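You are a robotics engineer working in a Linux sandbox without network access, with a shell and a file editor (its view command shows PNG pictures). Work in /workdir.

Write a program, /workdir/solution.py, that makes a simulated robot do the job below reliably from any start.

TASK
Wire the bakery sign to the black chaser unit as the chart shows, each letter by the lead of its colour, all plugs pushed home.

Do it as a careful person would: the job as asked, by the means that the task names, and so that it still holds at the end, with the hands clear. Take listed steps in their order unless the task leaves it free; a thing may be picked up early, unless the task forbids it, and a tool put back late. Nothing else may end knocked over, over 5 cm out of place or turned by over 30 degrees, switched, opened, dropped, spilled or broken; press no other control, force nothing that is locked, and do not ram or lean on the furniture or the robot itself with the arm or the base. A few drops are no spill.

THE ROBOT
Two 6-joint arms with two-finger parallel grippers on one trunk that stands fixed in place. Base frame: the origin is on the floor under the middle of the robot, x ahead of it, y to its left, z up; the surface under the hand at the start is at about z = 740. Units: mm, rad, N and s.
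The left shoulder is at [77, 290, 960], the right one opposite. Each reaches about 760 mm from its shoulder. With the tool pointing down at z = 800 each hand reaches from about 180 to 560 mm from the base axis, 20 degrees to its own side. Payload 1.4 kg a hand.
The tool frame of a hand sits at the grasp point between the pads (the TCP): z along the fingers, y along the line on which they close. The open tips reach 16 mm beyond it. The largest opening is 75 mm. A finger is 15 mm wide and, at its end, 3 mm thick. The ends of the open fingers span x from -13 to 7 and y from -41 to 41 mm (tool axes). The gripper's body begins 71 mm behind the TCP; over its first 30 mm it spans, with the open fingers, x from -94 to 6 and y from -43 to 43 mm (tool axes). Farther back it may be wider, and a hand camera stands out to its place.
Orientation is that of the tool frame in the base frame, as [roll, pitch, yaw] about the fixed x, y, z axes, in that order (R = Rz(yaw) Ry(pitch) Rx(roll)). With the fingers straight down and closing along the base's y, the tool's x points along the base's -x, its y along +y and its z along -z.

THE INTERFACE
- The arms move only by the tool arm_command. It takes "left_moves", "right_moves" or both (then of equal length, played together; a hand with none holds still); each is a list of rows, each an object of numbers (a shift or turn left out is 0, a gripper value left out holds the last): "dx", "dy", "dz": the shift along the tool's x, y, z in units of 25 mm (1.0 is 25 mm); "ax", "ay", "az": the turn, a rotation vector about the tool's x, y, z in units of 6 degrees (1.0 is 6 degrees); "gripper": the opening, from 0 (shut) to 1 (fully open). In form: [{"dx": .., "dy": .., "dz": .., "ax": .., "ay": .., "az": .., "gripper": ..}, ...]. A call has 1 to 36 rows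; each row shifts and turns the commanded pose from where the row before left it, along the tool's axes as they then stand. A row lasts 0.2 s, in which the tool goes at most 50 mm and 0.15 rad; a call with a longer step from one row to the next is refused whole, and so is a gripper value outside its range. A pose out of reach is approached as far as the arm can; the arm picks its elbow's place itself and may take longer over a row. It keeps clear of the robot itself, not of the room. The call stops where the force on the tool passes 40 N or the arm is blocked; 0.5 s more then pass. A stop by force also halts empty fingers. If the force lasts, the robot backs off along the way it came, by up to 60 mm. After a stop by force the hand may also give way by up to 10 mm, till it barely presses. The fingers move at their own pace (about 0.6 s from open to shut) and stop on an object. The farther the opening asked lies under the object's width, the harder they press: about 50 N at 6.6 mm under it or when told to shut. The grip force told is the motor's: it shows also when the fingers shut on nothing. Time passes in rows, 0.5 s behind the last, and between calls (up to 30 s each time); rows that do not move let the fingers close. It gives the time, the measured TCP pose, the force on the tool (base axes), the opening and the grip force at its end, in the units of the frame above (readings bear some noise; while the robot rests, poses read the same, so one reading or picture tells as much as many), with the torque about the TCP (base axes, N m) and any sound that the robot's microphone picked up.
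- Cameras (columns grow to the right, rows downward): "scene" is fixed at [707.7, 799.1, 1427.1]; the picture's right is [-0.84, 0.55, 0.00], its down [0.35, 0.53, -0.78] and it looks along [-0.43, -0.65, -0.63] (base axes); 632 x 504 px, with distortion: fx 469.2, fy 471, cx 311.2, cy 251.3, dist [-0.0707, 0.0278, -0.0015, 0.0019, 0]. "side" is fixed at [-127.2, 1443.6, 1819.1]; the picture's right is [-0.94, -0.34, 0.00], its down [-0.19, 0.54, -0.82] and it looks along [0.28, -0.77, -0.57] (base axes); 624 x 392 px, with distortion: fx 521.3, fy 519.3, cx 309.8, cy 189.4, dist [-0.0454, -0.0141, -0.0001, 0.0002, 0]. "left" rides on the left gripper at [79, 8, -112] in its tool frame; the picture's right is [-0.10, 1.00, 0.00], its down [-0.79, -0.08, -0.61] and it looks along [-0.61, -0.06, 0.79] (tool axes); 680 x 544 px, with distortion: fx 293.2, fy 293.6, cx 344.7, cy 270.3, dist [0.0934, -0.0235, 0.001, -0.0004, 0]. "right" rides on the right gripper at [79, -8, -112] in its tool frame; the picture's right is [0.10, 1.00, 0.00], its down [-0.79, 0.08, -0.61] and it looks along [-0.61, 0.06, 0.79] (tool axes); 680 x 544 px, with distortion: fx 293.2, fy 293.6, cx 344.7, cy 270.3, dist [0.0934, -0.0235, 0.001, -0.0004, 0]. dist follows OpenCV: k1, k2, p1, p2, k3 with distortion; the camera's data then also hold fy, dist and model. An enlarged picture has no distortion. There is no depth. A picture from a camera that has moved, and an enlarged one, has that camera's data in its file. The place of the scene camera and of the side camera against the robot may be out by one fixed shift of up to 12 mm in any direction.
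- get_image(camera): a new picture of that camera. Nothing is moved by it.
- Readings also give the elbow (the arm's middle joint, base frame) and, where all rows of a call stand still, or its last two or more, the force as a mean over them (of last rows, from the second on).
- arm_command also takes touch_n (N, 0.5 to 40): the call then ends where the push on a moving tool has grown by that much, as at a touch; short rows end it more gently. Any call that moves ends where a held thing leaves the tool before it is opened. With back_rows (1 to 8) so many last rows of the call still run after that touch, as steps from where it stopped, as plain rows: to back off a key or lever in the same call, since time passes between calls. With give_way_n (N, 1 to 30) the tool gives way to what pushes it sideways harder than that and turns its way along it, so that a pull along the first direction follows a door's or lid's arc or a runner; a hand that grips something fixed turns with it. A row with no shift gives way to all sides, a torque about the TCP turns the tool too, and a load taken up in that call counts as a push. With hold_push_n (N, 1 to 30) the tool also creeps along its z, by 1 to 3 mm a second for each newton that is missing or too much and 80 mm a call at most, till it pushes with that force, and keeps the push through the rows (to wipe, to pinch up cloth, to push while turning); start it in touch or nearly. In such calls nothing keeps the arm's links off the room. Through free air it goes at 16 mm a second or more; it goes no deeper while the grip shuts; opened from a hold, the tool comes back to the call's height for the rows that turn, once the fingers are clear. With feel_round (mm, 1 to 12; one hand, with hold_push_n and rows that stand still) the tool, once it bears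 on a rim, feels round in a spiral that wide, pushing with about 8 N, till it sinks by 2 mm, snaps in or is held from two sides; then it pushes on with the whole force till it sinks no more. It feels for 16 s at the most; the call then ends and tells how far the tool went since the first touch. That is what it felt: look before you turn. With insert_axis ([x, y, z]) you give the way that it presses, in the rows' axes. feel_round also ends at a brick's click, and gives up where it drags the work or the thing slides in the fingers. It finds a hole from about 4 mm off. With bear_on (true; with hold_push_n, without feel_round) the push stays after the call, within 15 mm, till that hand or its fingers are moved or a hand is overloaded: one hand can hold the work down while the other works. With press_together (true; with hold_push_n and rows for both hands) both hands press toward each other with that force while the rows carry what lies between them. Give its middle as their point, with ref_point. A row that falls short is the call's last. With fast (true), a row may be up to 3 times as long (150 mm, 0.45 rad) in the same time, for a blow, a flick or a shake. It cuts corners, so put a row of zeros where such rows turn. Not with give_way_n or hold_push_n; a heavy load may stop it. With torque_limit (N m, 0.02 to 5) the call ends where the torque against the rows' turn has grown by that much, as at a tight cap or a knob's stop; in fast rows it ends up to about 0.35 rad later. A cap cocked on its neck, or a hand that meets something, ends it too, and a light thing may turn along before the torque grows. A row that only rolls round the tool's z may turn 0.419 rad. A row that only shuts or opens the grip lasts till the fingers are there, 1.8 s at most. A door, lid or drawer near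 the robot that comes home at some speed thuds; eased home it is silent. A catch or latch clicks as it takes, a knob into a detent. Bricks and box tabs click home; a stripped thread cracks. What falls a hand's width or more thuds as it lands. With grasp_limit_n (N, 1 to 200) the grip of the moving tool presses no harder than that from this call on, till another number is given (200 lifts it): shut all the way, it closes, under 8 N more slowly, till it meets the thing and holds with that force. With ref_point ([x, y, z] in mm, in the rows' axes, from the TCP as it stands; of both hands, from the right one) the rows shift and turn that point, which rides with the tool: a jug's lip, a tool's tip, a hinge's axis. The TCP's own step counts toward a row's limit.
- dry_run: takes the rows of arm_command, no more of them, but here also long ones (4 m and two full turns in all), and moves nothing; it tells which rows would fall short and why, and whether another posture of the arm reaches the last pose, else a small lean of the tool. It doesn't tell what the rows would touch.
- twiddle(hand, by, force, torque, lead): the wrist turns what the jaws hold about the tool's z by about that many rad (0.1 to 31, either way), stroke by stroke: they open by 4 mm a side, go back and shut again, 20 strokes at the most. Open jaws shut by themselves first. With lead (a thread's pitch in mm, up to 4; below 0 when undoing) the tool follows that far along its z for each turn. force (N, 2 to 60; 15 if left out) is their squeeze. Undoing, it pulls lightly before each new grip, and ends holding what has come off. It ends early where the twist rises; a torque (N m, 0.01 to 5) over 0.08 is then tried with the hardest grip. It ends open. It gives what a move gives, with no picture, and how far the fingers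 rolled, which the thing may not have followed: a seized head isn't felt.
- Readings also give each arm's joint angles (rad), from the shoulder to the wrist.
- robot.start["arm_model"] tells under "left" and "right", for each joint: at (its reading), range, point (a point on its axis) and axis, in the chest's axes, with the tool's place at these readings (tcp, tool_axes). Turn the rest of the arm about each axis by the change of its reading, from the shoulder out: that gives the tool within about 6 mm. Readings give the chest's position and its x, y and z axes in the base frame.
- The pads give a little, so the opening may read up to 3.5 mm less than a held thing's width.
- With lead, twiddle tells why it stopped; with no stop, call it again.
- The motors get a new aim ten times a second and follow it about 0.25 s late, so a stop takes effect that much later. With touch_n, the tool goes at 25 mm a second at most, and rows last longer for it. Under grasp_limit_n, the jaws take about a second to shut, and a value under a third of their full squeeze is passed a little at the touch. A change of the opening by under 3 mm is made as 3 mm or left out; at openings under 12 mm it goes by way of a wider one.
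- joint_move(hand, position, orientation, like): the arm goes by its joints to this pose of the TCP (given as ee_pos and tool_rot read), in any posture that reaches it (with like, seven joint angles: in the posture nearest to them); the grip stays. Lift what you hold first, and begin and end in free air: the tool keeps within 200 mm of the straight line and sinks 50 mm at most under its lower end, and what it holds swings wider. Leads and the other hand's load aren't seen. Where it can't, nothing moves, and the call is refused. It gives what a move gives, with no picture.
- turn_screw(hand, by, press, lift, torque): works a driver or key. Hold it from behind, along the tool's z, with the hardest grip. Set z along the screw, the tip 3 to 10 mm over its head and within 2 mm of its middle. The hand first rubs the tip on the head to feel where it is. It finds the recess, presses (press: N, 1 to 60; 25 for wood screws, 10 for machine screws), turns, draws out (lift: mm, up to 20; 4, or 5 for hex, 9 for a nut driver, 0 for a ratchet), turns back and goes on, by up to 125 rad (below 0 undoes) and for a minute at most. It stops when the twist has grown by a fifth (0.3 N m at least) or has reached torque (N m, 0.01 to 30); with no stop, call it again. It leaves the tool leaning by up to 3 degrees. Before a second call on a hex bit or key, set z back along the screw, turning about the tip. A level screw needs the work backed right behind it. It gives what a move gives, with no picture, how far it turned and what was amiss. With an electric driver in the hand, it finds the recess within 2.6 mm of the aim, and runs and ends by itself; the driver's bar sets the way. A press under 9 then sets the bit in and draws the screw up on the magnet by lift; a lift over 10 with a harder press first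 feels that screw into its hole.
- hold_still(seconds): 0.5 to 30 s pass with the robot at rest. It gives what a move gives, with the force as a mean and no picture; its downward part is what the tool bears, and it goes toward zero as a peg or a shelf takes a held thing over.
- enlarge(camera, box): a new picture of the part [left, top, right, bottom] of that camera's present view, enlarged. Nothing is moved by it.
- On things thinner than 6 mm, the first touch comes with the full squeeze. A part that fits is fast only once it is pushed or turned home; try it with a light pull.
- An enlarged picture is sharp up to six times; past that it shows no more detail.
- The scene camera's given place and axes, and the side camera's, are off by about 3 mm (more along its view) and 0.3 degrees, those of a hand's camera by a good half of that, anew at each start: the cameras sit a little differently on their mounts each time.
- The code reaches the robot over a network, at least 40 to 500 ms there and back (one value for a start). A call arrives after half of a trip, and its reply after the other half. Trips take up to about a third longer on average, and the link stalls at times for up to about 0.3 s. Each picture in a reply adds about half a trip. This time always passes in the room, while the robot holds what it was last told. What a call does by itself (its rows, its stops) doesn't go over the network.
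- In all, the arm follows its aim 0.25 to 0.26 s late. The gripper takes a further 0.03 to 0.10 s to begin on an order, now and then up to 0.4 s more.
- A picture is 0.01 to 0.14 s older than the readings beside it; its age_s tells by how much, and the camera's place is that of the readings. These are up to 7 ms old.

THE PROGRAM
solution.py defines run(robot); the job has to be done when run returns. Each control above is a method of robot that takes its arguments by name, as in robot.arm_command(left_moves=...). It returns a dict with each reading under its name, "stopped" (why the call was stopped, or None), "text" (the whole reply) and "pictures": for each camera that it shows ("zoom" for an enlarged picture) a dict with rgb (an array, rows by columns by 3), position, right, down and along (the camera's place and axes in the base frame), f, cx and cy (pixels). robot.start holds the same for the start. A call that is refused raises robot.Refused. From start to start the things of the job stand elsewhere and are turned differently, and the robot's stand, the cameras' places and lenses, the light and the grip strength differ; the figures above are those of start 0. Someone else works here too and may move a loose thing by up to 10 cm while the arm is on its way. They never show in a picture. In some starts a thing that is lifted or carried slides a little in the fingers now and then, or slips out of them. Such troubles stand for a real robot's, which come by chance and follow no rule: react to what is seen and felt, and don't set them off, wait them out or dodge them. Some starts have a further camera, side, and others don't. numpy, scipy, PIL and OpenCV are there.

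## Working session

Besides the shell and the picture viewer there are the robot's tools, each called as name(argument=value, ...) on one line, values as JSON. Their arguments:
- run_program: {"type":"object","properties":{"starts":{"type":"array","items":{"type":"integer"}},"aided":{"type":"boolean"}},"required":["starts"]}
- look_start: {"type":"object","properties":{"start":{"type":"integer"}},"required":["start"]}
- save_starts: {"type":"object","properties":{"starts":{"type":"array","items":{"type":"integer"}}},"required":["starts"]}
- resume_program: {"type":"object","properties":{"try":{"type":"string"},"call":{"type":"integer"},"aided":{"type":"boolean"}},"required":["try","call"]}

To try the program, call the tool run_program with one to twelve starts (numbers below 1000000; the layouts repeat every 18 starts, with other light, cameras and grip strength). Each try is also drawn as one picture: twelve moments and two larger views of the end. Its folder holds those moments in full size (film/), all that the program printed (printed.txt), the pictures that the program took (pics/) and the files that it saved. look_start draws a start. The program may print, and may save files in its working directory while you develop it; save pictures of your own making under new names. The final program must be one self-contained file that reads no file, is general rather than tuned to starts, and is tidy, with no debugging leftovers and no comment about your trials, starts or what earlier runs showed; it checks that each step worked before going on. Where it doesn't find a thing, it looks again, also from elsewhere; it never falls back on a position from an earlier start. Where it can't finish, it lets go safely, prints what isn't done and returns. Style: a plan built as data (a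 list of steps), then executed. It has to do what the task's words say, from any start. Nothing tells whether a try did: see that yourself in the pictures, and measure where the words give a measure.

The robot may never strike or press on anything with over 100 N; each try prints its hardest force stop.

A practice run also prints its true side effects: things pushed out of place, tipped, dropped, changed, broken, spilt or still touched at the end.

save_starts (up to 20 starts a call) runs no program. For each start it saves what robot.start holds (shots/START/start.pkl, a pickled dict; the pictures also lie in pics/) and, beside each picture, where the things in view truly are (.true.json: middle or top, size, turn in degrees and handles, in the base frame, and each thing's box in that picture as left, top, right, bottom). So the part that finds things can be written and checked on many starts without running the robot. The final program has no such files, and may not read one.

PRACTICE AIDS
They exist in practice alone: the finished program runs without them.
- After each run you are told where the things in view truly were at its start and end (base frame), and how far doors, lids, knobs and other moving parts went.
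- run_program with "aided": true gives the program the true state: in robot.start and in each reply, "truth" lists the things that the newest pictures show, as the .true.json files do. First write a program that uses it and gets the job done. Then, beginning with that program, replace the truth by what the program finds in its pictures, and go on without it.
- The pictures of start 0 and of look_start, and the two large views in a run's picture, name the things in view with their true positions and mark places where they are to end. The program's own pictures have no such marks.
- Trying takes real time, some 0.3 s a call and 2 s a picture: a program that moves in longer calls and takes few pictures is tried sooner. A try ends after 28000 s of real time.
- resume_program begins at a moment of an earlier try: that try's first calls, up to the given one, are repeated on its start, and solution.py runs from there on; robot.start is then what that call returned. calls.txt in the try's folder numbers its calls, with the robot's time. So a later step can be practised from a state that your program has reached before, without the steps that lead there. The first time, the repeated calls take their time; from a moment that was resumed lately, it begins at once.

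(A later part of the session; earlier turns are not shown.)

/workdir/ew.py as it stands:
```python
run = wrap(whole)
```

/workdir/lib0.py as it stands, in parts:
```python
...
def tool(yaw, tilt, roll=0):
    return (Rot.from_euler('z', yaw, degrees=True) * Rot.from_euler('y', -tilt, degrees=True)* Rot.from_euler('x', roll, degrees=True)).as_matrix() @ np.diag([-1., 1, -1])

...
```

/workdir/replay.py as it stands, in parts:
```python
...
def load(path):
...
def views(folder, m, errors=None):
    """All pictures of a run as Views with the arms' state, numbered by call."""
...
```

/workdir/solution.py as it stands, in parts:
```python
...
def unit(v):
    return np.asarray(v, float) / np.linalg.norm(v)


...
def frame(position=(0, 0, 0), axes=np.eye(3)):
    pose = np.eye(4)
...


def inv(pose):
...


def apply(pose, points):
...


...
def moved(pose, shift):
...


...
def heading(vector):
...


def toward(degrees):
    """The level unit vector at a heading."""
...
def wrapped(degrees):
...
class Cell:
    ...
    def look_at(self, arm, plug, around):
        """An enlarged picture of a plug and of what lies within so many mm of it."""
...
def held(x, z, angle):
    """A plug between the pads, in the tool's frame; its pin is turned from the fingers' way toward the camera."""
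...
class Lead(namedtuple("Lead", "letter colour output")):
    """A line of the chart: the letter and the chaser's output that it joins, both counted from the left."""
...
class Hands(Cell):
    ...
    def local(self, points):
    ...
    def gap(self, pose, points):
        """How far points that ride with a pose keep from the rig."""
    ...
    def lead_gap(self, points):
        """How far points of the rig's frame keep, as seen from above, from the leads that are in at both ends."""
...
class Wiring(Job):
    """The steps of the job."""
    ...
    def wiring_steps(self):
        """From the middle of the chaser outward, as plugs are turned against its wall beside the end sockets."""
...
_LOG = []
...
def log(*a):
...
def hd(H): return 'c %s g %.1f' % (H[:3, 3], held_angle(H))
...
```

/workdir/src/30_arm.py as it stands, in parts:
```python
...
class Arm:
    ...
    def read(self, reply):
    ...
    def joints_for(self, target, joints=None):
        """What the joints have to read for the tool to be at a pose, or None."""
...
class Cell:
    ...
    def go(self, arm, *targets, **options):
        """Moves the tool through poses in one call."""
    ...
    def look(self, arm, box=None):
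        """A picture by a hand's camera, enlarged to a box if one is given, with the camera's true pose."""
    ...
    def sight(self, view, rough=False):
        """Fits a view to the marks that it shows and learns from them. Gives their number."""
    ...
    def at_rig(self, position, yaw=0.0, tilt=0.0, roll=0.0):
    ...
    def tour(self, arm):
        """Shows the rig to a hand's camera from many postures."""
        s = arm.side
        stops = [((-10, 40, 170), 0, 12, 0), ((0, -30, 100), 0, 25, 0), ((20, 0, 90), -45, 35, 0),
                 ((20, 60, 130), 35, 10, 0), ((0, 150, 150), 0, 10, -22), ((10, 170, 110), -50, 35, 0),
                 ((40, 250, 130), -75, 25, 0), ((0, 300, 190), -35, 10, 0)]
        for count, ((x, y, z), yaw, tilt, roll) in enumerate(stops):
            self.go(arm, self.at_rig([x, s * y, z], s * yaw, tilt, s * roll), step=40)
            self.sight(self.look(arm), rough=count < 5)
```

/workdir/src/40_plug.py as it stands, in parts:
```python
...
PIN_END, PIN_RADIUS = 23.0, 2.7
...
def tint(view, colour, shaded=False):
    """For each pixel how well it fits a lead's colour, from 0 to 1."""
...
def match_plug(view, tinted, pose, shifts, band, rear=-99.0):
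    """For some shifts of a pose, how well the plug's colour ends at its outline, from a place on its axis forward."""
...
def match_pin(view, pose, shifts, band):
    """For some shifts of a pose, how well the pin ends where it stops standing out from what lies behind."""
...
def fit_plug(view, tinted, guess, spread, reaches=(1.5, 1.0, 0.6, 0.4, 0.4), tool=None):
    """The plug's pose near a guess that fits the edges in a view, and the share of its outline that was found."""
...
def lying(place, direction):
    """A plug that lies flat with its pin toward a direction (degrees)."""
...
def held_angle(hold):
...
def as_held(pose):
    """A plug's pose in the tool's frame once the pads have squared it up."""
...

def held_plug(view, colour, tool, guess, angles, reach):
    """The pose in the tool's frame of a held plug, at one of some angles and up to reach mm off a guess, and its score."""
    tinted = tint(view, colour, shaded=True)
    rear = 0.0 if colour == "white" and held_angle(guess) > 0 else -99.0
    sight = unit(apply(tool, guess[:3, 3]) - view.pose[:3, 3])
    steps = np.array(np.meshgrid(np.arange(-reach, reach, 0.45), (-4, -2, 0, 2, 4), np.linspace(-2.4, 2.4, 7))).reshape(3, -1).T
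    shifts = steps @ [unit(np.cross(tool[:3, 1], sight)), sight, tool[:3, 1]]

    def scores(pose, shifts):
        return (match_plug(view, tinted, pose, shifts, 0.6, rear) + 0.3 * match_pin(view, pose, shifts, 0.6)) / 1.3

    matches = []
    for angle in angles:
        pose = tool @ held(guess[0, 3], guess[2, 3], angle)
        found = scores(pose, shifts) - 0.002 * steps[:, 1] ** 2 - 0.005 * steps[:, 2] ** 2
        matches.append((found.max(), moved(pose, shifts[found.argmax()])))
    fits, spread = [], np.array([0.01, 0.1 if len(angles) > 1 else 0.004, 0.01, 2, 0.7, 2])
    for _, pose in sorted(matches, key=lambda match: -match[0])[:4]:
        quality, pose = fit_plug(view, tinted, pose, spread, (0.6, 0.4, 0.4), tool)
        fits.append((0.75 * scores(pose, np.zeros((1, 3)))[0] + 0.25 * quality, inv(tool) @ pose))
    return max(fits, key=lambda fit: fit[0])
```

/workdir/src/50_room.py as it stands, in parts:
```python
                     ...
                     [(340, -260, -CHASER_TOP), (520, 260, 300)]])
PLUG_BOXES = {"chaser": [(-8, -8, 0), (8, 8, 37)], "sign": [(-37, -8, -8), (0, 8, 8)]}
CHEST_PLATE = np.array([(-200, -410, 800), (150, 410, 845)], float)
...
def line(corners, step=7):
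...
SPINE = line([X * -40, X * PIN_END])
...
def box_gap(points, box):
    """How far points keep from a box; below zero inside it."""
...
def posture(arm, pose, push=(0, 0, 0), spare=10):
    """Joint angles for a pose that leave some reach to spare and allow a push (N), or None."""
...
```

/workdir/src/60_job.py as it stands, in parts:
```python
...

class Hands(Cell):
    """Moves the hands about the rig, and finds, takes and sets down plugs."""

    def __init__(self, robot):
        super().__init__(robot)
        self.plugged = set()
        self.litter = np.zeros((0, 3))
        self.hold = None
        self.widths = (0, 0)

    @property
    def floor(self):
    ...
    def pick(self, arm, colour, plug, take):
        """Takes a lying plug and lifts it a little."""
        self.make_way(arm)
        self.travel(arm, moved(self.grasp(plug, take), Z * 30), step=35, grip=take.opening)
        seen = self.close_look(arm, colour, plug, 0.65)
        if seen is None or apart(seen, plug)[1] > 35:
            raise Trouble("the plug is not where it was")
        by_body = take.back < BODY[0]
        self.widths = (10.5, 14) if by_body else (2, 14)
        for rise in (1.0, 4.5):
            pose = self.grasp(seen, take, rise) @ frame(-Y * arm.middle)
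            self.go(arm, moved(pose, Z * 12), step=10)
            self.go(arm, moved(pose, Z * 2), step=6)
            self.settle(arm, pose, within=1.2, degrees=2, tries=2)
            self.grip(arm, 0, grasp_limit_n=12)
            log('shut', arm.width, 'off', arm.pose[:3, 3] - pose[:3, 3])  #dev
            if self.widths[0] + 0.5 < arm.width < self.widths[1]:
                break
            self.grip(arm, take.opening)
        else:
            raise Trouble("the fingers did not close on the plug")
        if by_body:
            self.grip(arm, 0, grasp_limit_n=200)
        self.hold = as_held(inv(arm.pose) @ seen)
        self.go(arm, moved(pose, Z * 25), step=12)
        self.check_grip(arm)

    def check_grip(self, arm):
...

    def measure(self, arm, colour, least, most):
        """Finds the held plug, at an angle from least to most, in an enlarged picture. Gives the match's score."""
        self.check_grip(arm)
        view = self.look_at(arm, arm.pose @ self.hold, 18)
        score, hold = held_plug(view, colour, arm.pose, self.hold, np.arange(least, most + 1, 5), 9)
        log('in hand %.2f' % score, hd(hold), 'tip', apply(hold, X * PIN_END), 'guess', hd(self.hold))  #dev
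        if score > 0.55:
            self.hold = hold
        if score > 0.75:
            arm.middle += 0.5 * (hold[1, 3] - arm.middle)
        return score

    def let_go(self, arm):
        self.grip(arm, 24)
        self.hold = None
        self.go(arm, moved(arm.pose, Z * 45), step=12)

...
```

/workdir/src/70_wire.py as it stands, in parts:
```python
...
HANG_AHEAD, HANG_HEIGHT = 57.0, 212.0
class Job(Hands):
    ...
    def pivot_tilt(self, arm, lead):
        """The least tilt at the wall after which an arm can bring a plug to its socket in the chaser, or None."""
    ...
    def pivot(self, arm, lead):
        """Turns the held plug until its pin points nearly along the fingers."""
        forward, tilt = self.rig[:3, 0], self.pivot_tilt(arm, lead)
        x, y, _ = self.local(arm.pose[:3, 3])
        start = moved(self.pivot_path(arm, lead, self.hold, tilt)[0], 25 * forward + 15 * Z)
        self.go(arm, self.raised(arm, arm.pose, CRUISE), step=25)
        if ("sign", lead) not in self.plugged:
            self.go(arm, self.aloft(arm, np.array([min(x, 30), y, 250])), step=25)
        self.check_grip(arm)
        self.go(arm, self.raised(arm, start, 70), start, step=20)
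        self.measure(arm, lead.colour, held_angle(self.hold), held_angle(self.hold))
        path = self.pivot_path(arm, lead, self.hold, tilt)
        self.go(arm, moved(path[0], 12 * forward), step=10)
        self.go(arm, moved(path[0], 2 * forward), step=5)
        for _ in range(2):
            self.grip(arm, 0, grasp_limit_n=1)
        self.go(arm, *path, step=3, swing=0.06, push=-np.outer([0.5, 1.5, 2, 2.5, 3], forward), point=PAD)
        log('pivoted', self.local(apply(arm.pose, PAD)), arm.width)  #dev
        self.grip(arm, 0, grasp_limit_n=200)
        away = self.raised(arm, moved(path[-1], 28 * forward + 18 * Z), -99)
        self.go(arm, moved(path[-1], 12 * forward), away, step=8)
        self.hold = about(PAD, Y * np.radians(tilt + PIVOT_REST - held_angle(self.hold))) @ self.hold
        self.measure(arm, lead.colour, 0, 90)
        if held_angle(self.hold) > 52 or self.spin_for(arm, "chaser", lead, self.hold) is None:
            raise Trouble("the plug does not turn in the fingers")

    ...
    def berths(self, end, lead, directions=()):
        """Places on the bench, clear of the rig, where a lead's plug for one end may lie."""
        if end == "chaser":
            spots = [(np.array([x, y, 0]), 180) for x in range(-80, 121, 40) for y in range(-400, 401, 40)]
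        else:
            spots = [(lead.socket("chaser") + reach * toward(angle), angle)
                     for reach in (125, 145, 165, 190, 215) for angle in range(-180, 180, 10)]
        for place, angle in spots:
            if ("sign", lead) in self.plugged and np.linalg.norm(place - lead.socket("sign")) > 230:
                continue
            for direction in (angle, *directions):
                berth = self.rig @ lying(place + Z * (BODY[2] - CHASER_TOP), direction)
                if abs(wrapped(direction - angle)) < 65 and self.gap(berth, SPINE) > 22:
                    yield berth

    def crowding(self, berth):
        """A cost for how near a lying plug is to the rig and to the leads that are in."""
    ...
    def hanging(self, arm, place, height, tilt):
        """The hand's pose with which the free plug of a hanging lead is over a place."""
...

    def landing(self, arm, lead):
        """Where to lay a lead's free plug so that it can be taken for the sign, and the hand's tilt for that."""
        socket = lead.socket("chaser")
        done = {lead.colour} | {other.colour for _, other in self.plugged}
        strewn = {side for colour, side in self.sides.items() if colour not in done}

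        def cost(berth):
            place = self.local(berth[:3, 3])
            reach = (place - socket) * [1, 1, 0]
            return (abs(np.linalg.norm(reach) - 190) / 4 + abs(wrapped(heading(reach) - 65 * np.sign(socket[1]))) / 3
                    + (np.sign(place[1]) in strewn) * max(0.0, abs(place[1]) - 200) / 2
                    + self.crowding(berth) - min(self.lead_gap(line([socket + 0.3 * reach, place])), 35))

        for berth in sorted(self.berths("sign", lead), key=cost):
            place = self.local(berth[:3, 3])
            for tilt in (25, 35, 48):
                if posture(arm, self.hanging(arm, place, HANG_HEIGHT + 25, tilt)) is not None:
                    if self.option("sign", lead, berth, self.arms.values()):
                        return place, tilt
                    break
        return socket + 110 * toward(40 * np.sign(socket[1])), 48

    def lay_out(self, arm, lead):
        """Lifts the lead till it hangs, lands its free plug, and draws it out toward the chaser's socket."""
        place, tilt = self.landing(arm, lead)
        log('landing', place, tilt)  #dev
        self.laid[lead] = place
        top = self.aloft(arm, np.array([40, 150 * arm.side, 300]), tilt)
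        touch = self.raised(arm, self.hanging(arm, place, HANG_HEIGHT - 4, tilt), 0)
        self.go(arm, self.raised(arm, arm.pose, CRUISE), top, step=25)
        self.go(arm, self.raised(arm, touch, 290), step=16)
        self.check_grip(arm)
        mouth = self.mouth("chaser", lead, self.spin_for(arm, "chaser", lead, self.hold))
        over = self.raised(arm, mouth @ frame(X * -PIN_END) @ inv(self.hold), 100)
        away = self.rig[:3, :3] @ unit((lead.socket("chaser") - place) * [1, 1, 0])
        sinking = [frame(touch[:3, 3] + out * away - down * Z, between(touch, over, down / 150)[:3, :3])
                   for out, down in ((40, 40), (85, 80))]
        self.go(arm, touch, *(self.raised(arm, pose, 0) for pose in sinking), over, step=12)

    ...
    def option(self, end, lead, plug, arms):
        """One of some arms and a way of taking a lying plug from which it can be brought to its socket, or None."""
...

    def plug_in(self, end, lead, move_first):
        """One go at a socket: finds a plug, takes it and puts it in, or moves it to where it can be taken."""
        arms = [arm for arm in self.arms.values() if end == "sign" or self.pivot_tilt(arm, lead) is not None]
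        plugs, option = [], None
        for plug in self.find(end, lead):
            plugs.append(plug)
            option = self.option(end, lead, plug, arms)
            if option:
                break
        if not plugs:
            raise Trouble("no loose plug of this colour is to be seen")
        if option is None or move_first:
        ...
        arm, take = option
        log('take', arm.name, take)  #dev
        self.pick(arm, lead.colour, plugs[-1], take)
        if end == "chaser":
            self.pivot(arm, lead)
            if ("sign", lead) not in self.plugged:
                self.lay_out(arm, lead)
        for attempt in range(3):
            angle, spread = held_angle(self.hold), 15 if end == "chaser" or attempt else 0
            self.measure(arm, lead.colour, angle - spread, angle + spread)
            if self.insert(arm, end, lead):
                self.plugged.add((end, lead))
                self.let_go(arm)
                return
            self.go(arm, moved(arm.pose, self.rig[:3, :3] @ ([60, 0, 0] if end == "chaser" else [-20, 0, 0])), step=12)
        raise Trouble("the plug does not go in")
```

```bash
cd /workdir; python3 - <<'EOF'
import re
def sub(path, old, new, count=1):
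    s=open(path).read(); assert old in s, (path, old); open(path,'w').write(s.replace(old,new,count))
sub('src/30_arm.py','''            self.go(arm, self.at_rig([x, s * y, z], s * yaw, tilt, s * roll), step=40)
            self.sight(self.look(arm), rough=count < 5)
''','''            for nearer in (0, 40, 80):
                pose = self.at_rig([x - nearer / 2, s * (y + nearer), z], s * yaw, tilt, s * roll)
                if arm.joints_for(pose, arm.ready) is not None:
                    self.go(arm, pose, step=40)
                    self.sight(self.look(arm), rough=count < 5)
                    break
''')
sub('src/50_room.py','''PLUG_BOXES =''','''BENCH = np.array([(-115, -420, -99), (330, 450, 99)], float)
PLUG_BOXES =''')
sub('src/70_wire.py','''                if abs(wrapped(direction - angle)) < 65 and self.gap(berth, SPINE) > 22:
''','''                if abs(wrapped(direction - angle)) < 65 and self.gap(berth, SPINE) > 22 \\
                        and box_gap(self.local(apply(berth, SPINE)), BENCH).max() < 0:
''')
s=open('src/70_wire.py').read()
a=s.index('    def landing('); b=s.index('    def lay_out(')
s=s[:a]+'''    def landing(self, arm, lead):
        """Where an arm can lay a lead's free plug so that it can be taken for the sign, and its tilt for that, or None."""
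        socket = lead.socket("chaser")
        done = {lead.colour} | {other.colour for _, other in self.plugged}
        strewn = {side for colour, side in self.sides.items() if colour not in done}
        choices = []
        for berth in self.berths("sign", lead):
            place = self.local(berth[:3, 3])
            reach = (place - socket) * [1, 1, 0]
            free = self.lead_gap(line([socket + 0.3 * reach, place]))
            if np.linalg.norm(reach) > 140 and abs(heading(reach)) < 112 and free > 15:
                cost = (abs(np.linalg.norm(reach) - 190) / 4 + abs(wrapped(heading(reach) - 65 * np.sign(socket[1]))) / 3
                        + (np.sign(place[1]) in strewn) * max(0.0, abs(place[1]) - 200) / 2)
                choices.append((cost + self.crowding(berth) - min(free, 35), place, berth))
        for _, place, berth in sorted(choices, key=lambda choice: choice[0]):
            tilts = (tilt for tilt in (25, 35, 48) if posture(arm, self.hanging(arm, place, HANG_HEIGHT + 25, tilt)) is not None)
            tilt = next(tilts, None)
            if tilt and self.option("sign", lead, berth, self.arms.values()):
                return place, tilt
        return None

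'''+s[b:]
open('src/70_wire.py','w').write(s)
sub('src/70_wire.py','''        place, tilt = self.landing(arm, lead)
''','''        socket = lead.socket("chaser")
        place, tilt = self.landing(arm, lead) or (socket + 110 * toward(60 * np.sign(socket[1])), 48)
''')
sub('src/70_wire.py','''unit((lead.socket("chaser") - place) * [1, 1, 0])''','''unit((socket - place) * [1, 1, 0])''')
sub('src/70_wire.py','''    def plug_in(self, end, lead, move_first):
        """One go at a socket: finds a plug, takes it and puts it in, or moves it to where it can be taken."""
        arms = [arm for arm in self.arms.values() if end == "sign" or self.pivot_tilt(arm, lead) is not None]
''','''    def arms_for(self, end, lead):
        """The arms that may take a lead's plug to one of its sockets."""
        arms = [arm for arm in self.arms.values() if end == "sign" or self.pivot_tilt(arm, lead) is not None]
        if end == "chaser" and ("sign", lead) not in self.plugged:
            return [arm for arm in arms if self.landing(arm, lead)] or arms
        return arms

    def plug_in(self, end, lead, move_first):
        """One go at a socket: finds a plug, takes it and puts it in, or moves it to where it can be taken."""
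        arms = self.arms_for(end, lead)
''')
sub('src/40_plug.py','''def held_plug(view, colour, tool, guess, angles, reach):''','''def held_plug(view, colour, tool, guess, angles, reach):''')
EOF
cat > a27.py <<'EOF'
"""landings for rig places"""
import pickle, numpy as np, replay, time
m=replay.load('solution.py'); m.REC=type('R',(),dict(calls=[],truth=None,time=0))
st=pickle.load(open('shots/0/start.pkl','rb'))
for rx,ry in ((270,-20),(275,40),(280,95),(330,-70),(335,40),(338,120),(390,-40),(390,30),(385,100),(395,120)):
    c=m.Wiring(type('R',(),dict(start=st))()); c.rig=m.frame([rx,ry,776])
    c.leads=[m.Lead(k,col,k) for k,col in enumerate(("green", "red", "yellow", "blue", "white", "orange"))]
    c.sides=dict(green=-1,red=1,yellow=-1,blue=1,white=1,orange=-1); out=[]; t0=time.time()
    for s in c.wiring_steps():
        end,lead=s.arguments
        if end=='chaser':
            arms=c.arms_for(end,lead)
            a=c.arms['left' if c.sides[lead.colour]>0 else 'right']
            other=a not in arms
            if other: a=arms[0]
            p,t=c.landing(a,lead)
            o=c.option('sign',lead,c.rig@m.lying(p,m.heading(p-lead.socket('chaser'))),c.arms.values())
            out.append('%s%s(%d,%d)t%d p%s %s'%('HANDOVER ' if other else '',lead.colour[0],p[0],p[1],t,c.pivot_tilt(a,lead),o[0].name[0] if o else '-'))
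        c.plugged.add((end,lead))
    print((rx,ry),' '.join(out),'%.0fs'%(time.time()-t0))
EOF
./build.sh ew.py; python3 a27.py
```

```text
(270, -20) b(95,-184)t35 p0 r y(95,184)t25 p0 l w(106,-186)t35 p0 r r(95,224)t25 p0 l g(95,264)t48 p0 l o(64,-278)t25 p0 r 3s
(275, 40) y(95,184)t48 p0 l b(95,-184)t25 p0 r w(106,-186)t25 p0 r r(95,224)t25 p0 l g(82,242)t48 p0 l o(64,-278)t25 p0 r 3s
(280, 95) y(95,184)t48 p0 l b(95,-184)t25 p0 r w(106,-186)t25 p0 r r(95,224)t25 p0 l g(-25,242)t48 p0 l o(64,-278)t25 p0 r 4s
(330, -70) b(95,-184)t48 p0 r y(95,184)t25 p0 l w(56,-215)t48 p0 r r(95,224)t25 p0 l g(95,264)t48 p0 l o(64,-278)t25 p0 r 3s
(335, 40) y(95,184)t48 p0 l b(95,-184)t35 p0 r w(106,-186)t35 p0 r r(95,224)t25 p0 l g(72,225)t48 p0 l o(64,-278)t25 p0 r 3s
(338, 120) y(111,113)t48 p0 l b(95,-184)t25 p0 r w(106,-186)t25 p0 r r(95,224)t25 p0 l HANDOVER g(95,264)t25 p0 l o(64,-278)t25 p0 r 4s
(390, -40) b(64,-198)t48 p0 r y(95,184)t48 p0 l w(28,-222)t48 p0 r r(95,224)t25 p0 l g(64,278)t48 p0 l o(64,-278)t25 p0 r 3s
(390, 30) y(95,184)t48 p0 l b(95,-184)t48 p0 r w(106,-186)t48 p0 r r(95,224)t25 p0 l g(-64,278)t48 p0 l o(64,-278)t25 p0 r 3s
(385, 100) y(-64,198)t48 p0 l b(95,-184)t35 p0 r w(106,-186)t35 p0 r r(95,224)t25 p0 l HANDOVER g(95,264)t25 p0 l o(64,-278)t25 p0 r 4s
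(395, 120) y(107,-166)t25 p5 l b(95,-184)t35 p0 r w(106,-186)t35 p0 r r(95,224)t25 p0 l HANDOVER g(95,264)t25 p0 l o(64,-278)t25 p5 r 5s
```

```bash
cd /workdir; grep -h "in hand" runs/032_start*/log.txt | awk '{print $4, $0}' | sed -E 's/tip \[[^]]*\]//' | cut -c6-140 | awk 'NR<=80'
```

```text
  59 in hand 0.93 c [ 4.1 -0.9 14.4] g 70.0  guess c [ 2.6  0.  14.3] g 69.9
  67 in hand 0.96 c [-7.1 -0.8 20.2] g 29.6  guess c [-2.5 -0.9 19.3] g 24.0
  71 in hand 0.84 c [-5.5 -1.3 19.9] g 30.1  guess c [-7.1 -0.8 20.2] g 29.6
  98 in hand 0.62 c [-9.5  1.6 15.5] g -68.2  guess c [-8.6  0.  15.4] g -68.2
 127 in hand 0.77 c [ 8.   0.3 12.1] g 80.3  guess c [ 7.7  0.  13.5] g 80.3
 135 in hand 0.80 c [-2.2  0.5 21.1] g 11.8  guess c [-0.3  0.3 21.6] g 24.0
 139 in hand 0.90 c [-3.6 -0.5 21.5] g 19.5  guess c [-2.2  0.5 21.1] g 11.8
 165 in hand 0.72 c [-8.9  0.3 17.6] g -68.1  guess c [-7.   0.  14.6] g -68.0
 195 in hand 0.93 c [ 3.7  0.1 13.6] g 64.9  guess c [ 2.7  0.  15.8] g 64.9
 203 in hand 0.71 c [-2.1 -0.2 17.3] g 11.0  guess c [-1.4  0.1 18.2] g 24.0
 207 in hand 0.64 c [-2.6 -0.4 15.1] g 21.4  guess c [-2.1 -0.2 17.3] g 11.0
 235 in hand 0.51 c [-8.9  0.3 15.4] g -68.0  guess c [-7.6  0.  14.7] g -67.9
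 264 in hand 0.77 c [ 6.4  0.  11.7] g 79.9  guess c [ 5.7  0.  13.2] g 79.9
 272 in hand 0.77 c [-5.  -0.5 21.2] g 22.9  guess c [-0.9  0.  19.9] g 24.0
 276 in hand 0.87 c [-5.5 -0.6 21.5] g 23.8  guess c [-5.  -0.5 21.2] g 22.9
 302 in hand 0.71 c [-6.5  0.7 15.2] g -67.7  guess c [-6.7  0.  15.2] g -67.6
 339 in hand 0.74 c [ 7.  -0.8 17. ] g 80.4  guess c [ 5.8  0.  15.3] g 80.3
 347 in hand 0.91 c [-5.8 -0.8 23.1] g 21.6  guess c [-5.  -0.8 23.4] g 24.0
 351 in hand 0.94 c [-4.7 -1.1 22.6] g 21.6  guess c [-5.8 -0.8 23.1] g 21.6
 378 in hand 0.66 c [-8.5  1.  16.5] g -68.1  guess c [-6.6  0.  15.7] g -68.0
 410 in hand 0.94 c [ 6.8 -0.8 11.8] g 80.5  guess c [ 6.  0. 12.] g 80.5
 418 in hand 0.75 c [-5.5 -0.9 19.7] g 22.1  guess c [-0.8 -0.8 20.3] g 24.0
 422 in hand 0.76 c [-5.1 -1.1 20.7] g 21.8  guess c [-5.5 -0.9 19.7] g 22.1
 449 in hand 0.70 c [-5.5 -0.7 13.7] g -67.7  guess c [-5.4  0.  15.9] g -67.6
  67 in hand 0.82 c [10.3 -0.5  9.7] g 80.6  guess c [ 8.5  0.  13. ] g 80.6
  75 in hand 0.84 c [-3.  -1.2 21.6] g 22.6  guess c [ 2.8 -0.5 22.2] g 24.0
  79 in hand 0.69 c [-2.9 -0.6 22.4] g 23.3  guess c [-3.  -1.2 21.6] g 22.6
 168 in hand 0.78 c [ 5.6  1.4 10.8] g 79.9  guess c [ 5.   0.  11.7] g 79.9
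 176 in hand 0.86 c [-5.4  1.5 18.6] g 26.0  guess c [-0.5  1.4 18.8] g 24.0
 180 in hand 0.97 c [-5.5  0.8 19.2] g 26.9  guess c [-5.4  1.5 18.6] g 26.0
 208 in hand 0.67 c [-11.8  -0.2  15.1] g -68.1  guess c [-9.6  0.  14.6] g -68.1
 246 in hand 0.69 c [5.7 1.4 8.4] g 79.7  guess c [ 2.4  0.  13.1] g 79.7
 254 in hand 0.72 c [-4.3  1.5 15.5] g 27.2  guess c [ 1.6  1.4 17.5] g 24.0
 258 in hand 0.70 c [-2.   0.3 13.9] g 11.0  guess c [-4.3  1.5 15.5] g 27.2
 283 in hand 0.75 c [-4.   0.9 14.6] g 27.2  guess c [-2.   0.3 13.9] g 11.0
 311 in hand 0.43 c [-2.9 -0.4 17.8] g -59.7  guess c [-1.9  0.  18.9] g -59.7
 342 in hand 0.80 c [ 5.4  1.  11. ] g 79.9  guess c [ 4.6  0.  13.1] g 80.0
 350 in hand 0.88 c [-5.   1.8 18.1] g 26.2  guess c [-0.8  1.  18.8] g 24.0
 354 in hand 0.96 c [-5.2  0.8 18.7] g 26.9  guess c [-5.   1.8 18.1] g 26.2
 380 in hand 0.73 c [-8.3  1.4 14.5] g -67.6  guess c [-6.4  0.  14.1] g -67.6
 417 in hand 0.71 c [ 6.1 -0.6 18.1] g 79.6  guess c [ 5.1  0.  18. ] g 79.6
 425 in hand 0.88 c [-4.2 -1.1 24.3] g 35.4  guess c [-3.7 -0.6 23.3] g 34.0
 429 in hand 0.91 c [-3.1 -1.  23.4] g 35.8  guess c [-4.2 -1.1 24.3] g 35.4
 519 in hand 0.76 c [ 1.1 -0.8 13.2] g 79.4  guess c [ 1.1  0.  12. ] g 79.3
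 527 in hand 0.77 c [-6.8 -0.8 18.1] g 38.1  guess c [-5.  -0.8 16.4] g 24.0
 531 in hand 0.91 c [-6.2 -1.1 16.7] g 29.0  guess c [-6.8 -0.8 18.1] g 38.1
 559 in hand 0.40 c [-8.8  0.  14.3] g -63.9  guess c [-5.4  0.  16.6] g -63.9
  61 in hand 0.79 c [ 7.8  0.7 12.2] g 79.8  guess c [ 4.4  0.  12.5] g 79.8
  69 in hand 0.81 c [-4.4  0.4 20.6] g 14.0  guess c [-0.5  0.7 21.4] g 24.0
  73 in hand 0.88 c [-5.7  1.3 23.2] g 14.7  guess c [-4.4  0.4 20.6] g 14.0
 100 in hand 0.64 c [-7.5 -0.2 12.5] g -68.4  guess c [-7.   0.  13.3] g -68.3
 131 in hand 0.88 c [ 4.6 -0.  10.5] g 79.7  guess c [ 3.6  0.  13. ] g 79.6
 139 in hand 0.96 c [-7.1  0.7 18.2] g 32.3  guess c [-0.8 -0.  17.8] g 24.0
 143 in hand 0.84 c [-7.1 -0.2 19.7] g 33.9  guess c [-7.1  0.7 18.2] g 32.3
 172 in hand 0.63 c [-8.1  1.3 23. ] g -63.6  guess c [-4.5  0.  21. ] g -63.7
 214 in hand 0.73 c [ 6.9  0.3 11. ] g 79.7  guess c [ 4.7  0.  13.5] g 79.7
 222 in hand 0.71 c [-7.1  0.2 19.8] g 13.4  guess c [-0.   0.3 20. ] g 24.0
 226 in hand 0.72 c [-5.8  1.4 18.7] g 13.3  guess c [-7.1  0.2 19.8] g 13.4
 268 in hand 0.50 c [-8.6 -0.3 13.4] g -68.4  guess c [-10.    0.   15.7] g -68.3
 299 in hand 0.80 c [ 3.2  0.5 11.6] g 79.3  guess c [ 1.4  0.  13. ] g 79.3
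 307 in hand 0.89 c [-7.8  0.1 18.6] g 27.3  guess c [-2.5  0.5 17.2] g 24.0
 311 in hand 0.79 c [-7.3  1.4 19.7] g 28.3  guess c [-7.8  0.1 18.6] g 27.3
 339 in hand 0.98 c [-7.8 -0.4 19. ] g -72.5  guess c [-6.1  0.  19.7] g -72.3
 369 in hand 0.81 c [10.3  0.6 14.7] g 81.0  guess c [ 8.5  0.  13.2] g 80.9
 377 in hand 0.77 c [-2.7  0.2 23.6] g 6.8  guess c [-1.4  0.6 24.9] g 24.0
 381 in hand 0.90 c [-4.4  0.4 23.5] g 19.1  guess c [-2.7  0.2 23.6] g 6.8
 409 in hand 0.69 c [-6.7 -0.6 14.3] g -68.3  guess c [-7.5  0.  16.7] g -68.2
 441 in hand 0.89 c [ 4.5  0.5 12.1] g 79.8  guess c [ 4.3  0.  13. ] g 79.7
 449 in hand 0.93 c [-5.7  0.7 19.1] g 26.3  guess c [-2.2  0.5 18.6] g 24.0
 453 in hand 0.78 c [-5.7  0.4 19.6] g 26.3  guess c [-5.7  0.7 19.1] g 26.3
 479 in hand 0.86 c [-6.9 -0.2 13.2] g -68.1  guess c [-6.3  0.  14.6] g -68.0
```

```bash
cd /workdir; cat cp.py; python3 cp.py 4 330 032_2:254,258,283,527 032_7:377,381,222,226 032_0:135,139,203,207
```

```text
"""cp.py cols width RUN:call,call-call ... -> v/m.png"""
import pickle,cv2,sys,glob,montage
ims=[];tags=[]
for spec in sys.argv[3:]:
    run,calls=spec.split(':'); a,b=run.split('_') if '_' in run else (run,'')
    d=pickle.load(open(glob.glob('runs/%s_start%s/rec.pkl'%(a,b or '*'))[0],'rb'))
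    for c in calls.split(','):
        for i in range(int(c.split('-')[0]),int(c.split('-')[-1])+1):
            r=d['calls'][i-1][2]
            for cam,p in (r.get('pictures') or {}).items():
                ims.append(cv2.cvtColor(cv2.imdecode(p['png'],1),cv2.COLOR_RGB2BGR)); tags.append('%s:%d %s'%(run,i,cam))
montage.montage(ims,'v/m.png',int(sys.argv[1]),int(sys.argv[2]),tags)
```

View /workdir/v/m.png

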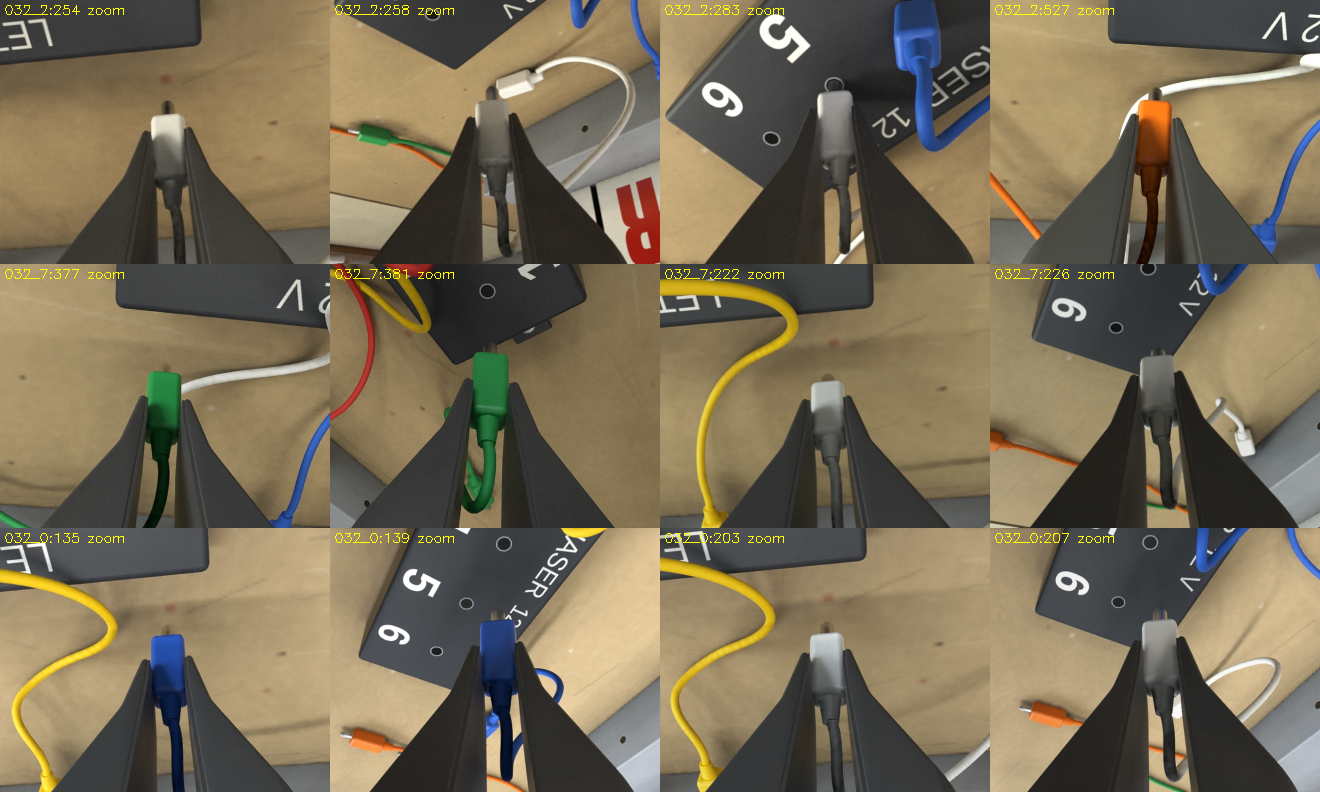

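```bash
cd /workdir; cat > a29.py <<'EOF'
"""score against held angle for the looks after the pivot and before the insertion"""
import re, sys, numpy as np, replay
m=replay.load('solution.py')
for run in sys.argv[1:]:
    V=replay.views('runs/'+run,m); col=None
    for line in open('runs/%s/log.txt'%run):
        g=re.match(r'\s*\d+ ===== (\w+) (\w+)',line)
        if g: col=g[2]
        g=re.match(r'\s*(\d+) in hand (\S+) c \[(.*?)\] g (\S+) .*guess c \[(.*?)\] g (\S+)',line)
        if g and 0<float(g[4])<55:
            v=V[int(g[1])]; c=np.array(g[3].split(),float); tool=v.tools[v.arm.name]
            out=[]
            for a in range(5,45,5):
                s,h=m.held_plug(v,col,tool,m.held(c[0],c[2],a),[a],5); out.append('%.2f'%s)
            print(run[4:],g[1],col[:3],g[2],g[4],'|',' '.join(out))
EOF
time python3 a29.py 032_start0 032_start2 032_start7
```

```text
start0 67 yel 0.96 29.6 | 0.65 0.72 0.74 0.79 0.88 0.95 0.84 0.72
start0 71 yel 0.84 30.1 | 0.62 0.72 0.66 0.67 0.68 0.77 0.70 0.65
start0 135 blu 0.80 11.8 | 0.63 0.73 0.76 0.69 0.75 0.70 0.68 0.62
start0 139 blu 0.90 19.5 | 0.67 0.71 0.77 0.85 0.85 0.72 0.74 0.71
start0 203 whi 0.71 11.0 | 0.71 0.73 0.78 0.71 0.68 0.63 0.60 0.60
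start0 207 whi 0.64 21.4 | 0.50 0.55 0.58 0.67 0.61 0.53 0.52 0.54
start0 272 red 0.77 22.9 | 0.65 0.74 0.76 0.73 0.73 0.71 0.70 0.69
start0 276 red 0.87 23.8 | 0.65 0.64 0.67 0.84 0.82 0.67 0.68 0.68
start0 347 gre 0.91 21.6 | 0.69 0.73 0.75 0.87 0.74 0.62 0.61 0.85
start0 351 gre 0.94 21.6 | 0.66 0.75 0.79 0.93 0.91 0.73 0.71 0.71
start0 418 ora 0.75 22.1 | 0.65 0.74 0.74 0.78 0.81 0.40 0.59 0.86
start0 422 ora 0.76 21.8 | 0.64 0.70 0.74 0.72 0.80 0.58 0.60 0.63
start2 75 yel 0.84 22.6 | 0.62 0.74 0.73 0.83 0.79 0.59 0.59 0.57
start2 79 yel 0.69 23.3 | 0.62 0.64 0.65 0.67 0.69 0.60 0.67 0.64
start2 176 blu 0.86 26.0 | 0.63 0.75 0.76 0.71 0.84 0.87 0.67 0.65
start2 180 blu 0.97 26.9 | 0.64 0.75 0.81 0.81 0.87 0.94 0.75 0.67
start2 254 whi 0.72 27.2 | 0.60 0.61 0.64 0.59 0.73 0.77 0.56 0.55
start2 258 whi 0.70 11.0 | 0.64 0.68 0.66 0.58 0.63 0.66 0.61 0.65
start2 283 whi 0.75 27.2 | 0.65 0.67 0.58 0.44 0.69 0.82 0.62 0.59
start2 350 red 0.88 26.2 | 0.68 0.73 0.79 0.76 0.91 0.88 0.73 0.66
start2 354 red 0.96 26.9 | 0.67 0.76 0.80 0.79 0.92 0.93 0.73 0.68
start2 425 gre 0.88 35.4 | 0.64 0.71 0.69 0.70 0.74 0.70 0.88 0.84
start2 429 gre 0.91 35.8 | 0.66 0.69 0.73 0.73 0.74 0.72 0.91 0.88
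start2 527 ora 0.77 38.1 | 0.66 0.71 0.77 0.75 0.75 0.88 0.70 0.79
start2 531 ora 0.91 29.0 | 0.60 0.64 0.67 0.70 0.85 0.90 0.69 0.63
start7 69 blu 0.81 14.0 | 0.70 0.76 0.85 0.67 0.62 0.60 0.56 0.56
start7 73 blu 0.88 14.7 | 0.72 0.80 0.92 0.65 0.63 0.59 0.54 0.56
start7 139 yel 0.96 32.3 | 0.65 0.70 0.74 0.79 0.68 0.89 0.95 0.73
start7 143 yel 0.84 33.9 | 0.67 0.68 0.68 0.71 0.68 0.70 0.84 0.72
start7 222 whi 0.71 13.4 | 0.62 0.63 0.71 0.60 0.56 0.60 0.53 0.51
start7 226 whi 0.72 13.3 | 0.55 0.67 0.71 0.60 0.42 0.44 0.40 0.42
start7 307 red 0.89 27.3 | 0.66 0.72 0.73 0.73 0.86 0.91 0.69 0.69
start7 311 red 0.79 28.3 | 0.66 0.70 0.72 0.76 0.75 0.82 0.74 0.70
start7 377 gre 0.77 6.8 | 0.67 0.78 0.76 0.74 0.62 0.57 0.58 0.54
start7 381 gre 0.90 19.1 | 0.68 0.72 0.68 0.89 0.68 0.65 0.65 0.63
start7 449 ora 0.93 26.3 | 0.62 0.74 0.81 0.78 0.91 0.90 0.70 0.66
start7 453 ora 0.78 26.3 | 0.65 0.68 0.72 0.70 0.84 0.69 0.67 0.68
real	0m16.086s
user	0m14.957s
sys	0m1.001s
```

```bash
cd /workdir; python3 - <<'EOF'
def sub(path, old, new, count=1):
    s=open(path).read(); assert old in s, (path, old); open(path,'w').write(s.replace(old,new,count))
s=open('src/40_plug.py').read()
a=s.index('def held_plug(')
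s=s[:a]+'''def held_plugs(view, colour, tool, guess, angles, reach):
    """For each angle the score and the pose (in the tool's frame) of a held plug that is up to reach mm off a guess."""
    tinted = tint(view, colour, shaded=True)
    rear = 0.0 if colour == "white" and held_angle(guess) > 0 else -99.0
    sight = unit(apply(tool, guess[:3, 3]) - view.pose[:3, 3])
    steps = np.array(np.meshgrid(np.arange(-reach, reach, 0.45), (-4, -2, 0, 2, 4), np.linspace(-2.4, 2.4, 7))).reshape(3, -1).T
    shifts = steps @ [unit(np.cross(tool[:3, 1], sight)), sight, tool[:3, 1]]

    def scores(pose, shifts):
        return (match_plug(view, tinted, pose, shifts, 0.6, rear) + 0.3 * match_pin(view, pose, shifts, 0.6)) / 1.3

    fits = []
    for angle in angles:
        pose = tool @ held(guess[0, 3], guess[2, 3], angle)
        pose = moved(pose, shifts[(scores(pose, shifts) - 0.002 * steps[:, 1] ** 2 - 0.005 * steps[:, 2] ** 2).argmax()])
        quality, pose = fit_plug(view, tinted, pose, np.array([0.01, 0.006, 0.01, 2, 0.7, 2]), (0.6, 0.4, 0.4), tool)
        fits.append((0.75 * scores(pose, np.zeros((1, 3)))[0] + 0.25 * quality, inv(tool) @ pose))
    return fits

'''
open('src/40_plug.py','w').write(s)
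s=open('src/60_job.py').read()
a=s.index('    def measure('); b=s.index('    def let_go(')
s=s[:a]+'''    def measure(self, arm, colour, spread=0):
        """Finds the held plug in an enlarged picture. Its angle may be off by spread; earlier pictures have a say in it."""
        self.check_grip(arm)
        view = self.look_at(arm, arm.pose @ self.hold, 18)
        tried = np.abs(HOLD_ANGLES - held_angle(self.hold)) < spread
        angles = HOLD_ANGLES[tried] if spread else [held_angle(self.hold)]
        fits = held_plugs(view, colour, arm.pose, self.hold, angles, 9)
        if spread:
            self.votes *= 0.7
            self.votes[tried] += gaussian_filter1d([score for score, _ in fits], 0.6)
        score, hold = fits[self.votes[tried].argmax() if spread else 0]
        log('in hand %.2f' % score, hd(hold), 'tip', apply(hold, X * PIN_END), 'guess', hd(self.hold))  #dev
        if score > 0.55:
            self.hold = hold
        if score > 0.75:
            arm.middle += 0.5 * (hold[1, 3] - arm.middle)

'''+s[b:]
open('src/60_job.py','w').write(s)
sub('src/60_job.py','''        self.hold = None
        self.widths = (0, 0)
''','''        self.hold = None
        self.votes = np.zeros(len(HOLD_ANGLES))
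        self.widths = (0, 0)
''')
sub('src/60_job.py','''        self.hold = as_held(inv(arm.pose) @ seen)
''','''        self.hold = as_held(inv(arm.pose) @ seen)
        self.votes[:] = 0
''')
sub('src/60_job.py','''

class Hands(Cell):''','''HOLD_ANGLES = np.arange(-100, 86, 2.5)


class Hands(Cell):''')
sub('src/70_wire.py','self.measure(arm, lead.colour, held_angle(self.hold), held_angle(self.hold))','self.measure(arm, lead.colour)')
sub('src/70_wire.py','''        self.measure(arm, lead.colour, 0, 90)
''','''        self.votes = -0.002 * np.minimum(np.abs(HOLD_ANGLES - held_angle(self.hold)), 25) - (HOLD_ANGLES < 5)
        self.measure(arm, lead.colour, 60)
''')
sub('src/70_wire.py','''            angle, spread = held_angle(self.hold), 15 if end == "chaser" or attempt else 0
            self.measure(arm, lead.colour, angle - spread, angle + spread)
''','''            self.measure(arm, lead.colour, 20 if end == "chaser" or attempt else 0)
''')
s=open('src/70_wire.py').read()
a=s.index('    def landing('); b=s.index('    def lay_out(')
s=s[:a]+'''    def landing(self, arm, lead):
        """Where an arm can lay a lead's free plug so that it can be taken for the sign, and its tilt for that, or None."""
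        socket = lead.socket("chaser")
        done = {lead.colour} | {other.colour for _, other in self.plugged}
        strewn = {side for colour, side in self.sides.items() if colour not in done}
        choices = []
        for berth in self.berths("sign", lead):
            place = self.local(berth[:3, 3])
            reach = (place - socket) * [1, 1, 0]
            free = self.lead_gap(line([socket + 0.3 * reach, place]))
            if np.linalg.norm(reach) < 140 or abs(heading(reach)) > 112 or free < 15:
                continue
            for tilt in (25, 35, 48):
                if posture(arm, self.hanging(arm, place, HANG_HEIGHT + 25, tilt)) is not None:
                    cost = (abs(np.linalg.norm(reach) - 190) / 4 + abs(abs(heading(reach)) - 65) / 3 + tilt / 5
                            + 8 * (reach[1] * socket[1] < 0) + (np.sign(place[1]) in strewn) * max(0.0, abs(place[1]) - 200) / 2)
                    choices.append((cost + self.crowding(berth) - min(free, 35), place, tilt, berth))
                    break
        for _, place, tilt, berth in sorted(choices, key=lambda choice: choice[0]):
            if self.option("sign", lead, berth, self.arms.values()):
                return place, tilt
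        return None

'''+s[b:]
open('src/70_wire.py','w').write(s)
EOF
./build.sh ew.py; python3 a27.py
cat > a29.py <<'EOF'
"""held angle by votes on recorded looks"""
import re, sys, numpy as np, replay
m=replay.load('solution.py'); m.REC=type('R',(),dict(calls=[],truth=None,time=0))
for run in sys.argv[1:]:
    V=replay.views('runs/'+run,m); col=None; c=m.Hands.__new__(m.Hands); c.check_grip=lambda a:None; out=''; after=False
    for line in open('runs/%s/log.txt'%run):
        g=re.match(r'\s*\d+ ===== (\w+) (\w+)',line)
        if g: col=g[2]
        if 'pivoted' in line: after=True
        g=re.match(r'\s*(\d+) in hand (\S+) c \[(.*?)\] g (\S+) .*guess c \[(.*?)\] g (\S+)',line)
        if g and 0<float(g[4])<55:
            v=V[int(g[1])]; c.look_at=lambda *a:v; arm=type('A',(),dict(pose=v.tools[v.arm.name],middle=0))
            if after:
                p=np.array(g[5].split(),float); c.hold=m.held(p[0],p[2],float(g[6]))
                c.votes=-0.002*np.minimum(np.abs(m.HOLD_ANGLES-m.held_angle(c.hold)),25)-(m.HOLD_ANGLES<5); out+='\n%s %s'%(run[4:],col[:3])
            c.measure(arm,col,60 if after else 20); after=False
            out+='  old %s new %.1f (%s)'%(g[4],m.held_angle(c.hold),m._LOG[-1].split()[3])
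    print(out)
EOF
time python3 a29.py 032_start0 032_start2 032_start7
```

```text
(270, -20) b(95,-184)t35 p0 r y(95,184)t25 p0 l w(106,-186)t35 p0 r r(95,224)t25 p0 l g(95,264)t48 p0 l o(64,-278)t25 p0 r 8s
(275, 40) y(95,184)t48 p0 l b(95,-184)t25 p0 r w(106,-186)t25 p0 r r(95,224)t25 p0 l g(82,242)t48 p0 l o(64,-278)t25 p0 r 8s
(280, 95) y(95,184)t48 p0 l b(95,-184)t25 p0 r w(106,-186)t25 p0 r r(95,224)t25 p0 l g(-25,242)t48 p0 l o(64,-278)t25 p0 r 8s
(330, -70) b(95,-184)t48 p0 r y(95,184)t25 p0 l w(56,-215)t48 p0 r r(95,224)t25 p0 l g(95,264)t48 p0 l o(64,-278)t25 p0 r 8s
(335, 40) y(95,184)t48 p0 l b(95,-184)t35 p0 r w(106,-186)t35 p0 r r(95,224)t25 p0 l g(72,225)t48 p0 l o(64,-278)t25 p0 r 8s
(338, 120) y(107,-166)t25 p0 r b(95,-184)t25 p0 r w(106,-186)t25 p0 r r(95,224)t25 p0 l HANDOVER g(95,264)t25 p0 l o(64,-278)t25 p0 r 7s
(390, -40) b(107,166)t25 p0 l y(95,184)t48 p0 l w(28,-222)t48 p0 r r(95,224)t25 p0 l g(64,278)t48 p0 l o(64,-278)t25 p0 r 9s
(390, 30) y(95,184)t48 p0 l b(95,-184)t48 p0 r w(106,-186)t48 p0 r r(95,224)t25 p0 l g(-64,278)t48 p0 l o(64,-278)t25 p0 r 9s
(385, 100) y(107,-166)t25 p0 r b(95,-184)t35 p0 r w(106,-186)t35 p0 r r(95,224)t25 p0 l HANDOVER g(95,264)t25 p0 l o(64,-278)t25 p0 r 8s
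(395, 120) y(107,-166)t25 p5 l b(95,-184)t35 p0 r w(106,-186)t35 p0 r r(95,224)t25 p0 l HANDOVER g(95,264)t25 p0 l o(64,-278)t25 p5 r 9s

start0 yel  old 29.6 new 29.9 (0.95)  old 30.1 new 30.1 (0.78)
start0 blu  old 11.8 new 14.7 (0.76)  old 19.5 new 22.5 (0.85)
start0 whi  old 11.0 new 12.4 (0.78)  old 21.4 new 20.4 (0.67)
start0 red  old 22.9 new 14.4 (0.78)  old 23.8 new 22.9 (0.86)
start0 gre  old 21.6 new 22.2 (0.91)  old 21.6 new 22.3 (0.94)
start0 ora  old 22.1 new 24.5 (0.82)  old 21.8 new 24.6 (0.81)

start2 yel  old 22.6 new 22.6 (0.81)  old 23.3 new 22.8 (0.69)
start2 blu  old 26.0 new 27.1 (0.91)  old 26.9 new 27.3 (0.97)
start2 whi  old 27.2 new 29.3 (0.75)  old 11.0 new 27.6 (0.66)  old 27.2 new 29.5 (0.81)
start2 red  old 26.2 new 27.1 (0.94)  old 26.9 new 27.3 (0.96)
start2 gre  old 35.4 new 35.1 (0.88)  old 35.8 new 37.0 (0.91)
start2 ora  old 38.1 new 29.4 (0.92)  old 29.0 new 27.7 (0.89)

start7 blu  old 14.0 new 13.2 (0.82)  old 14.7 new 14.8 (0.86)
start7 yel  old 32.3 new 32.5 (0.94)  old 33.9 new 34.7 (0.84)
start7 whi  old 13.4 new 14.5 (0.74)  old 13.3 new 14.7 (0.71)
start7 red  old 27.3 new 29.4 (0.92)  old 28.3 new 29.7 (0.82)
start7 gre  old 6.8 new 9.7 (0.79)  old 19.1 new 19.7 (0.88)
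start7 ora  old 26.3 new 27.2 (0.93)  old 26.3 new 25.1 (0.83)
real	0m29.809s
user	0m29.002s
sys	0m1.502s
```

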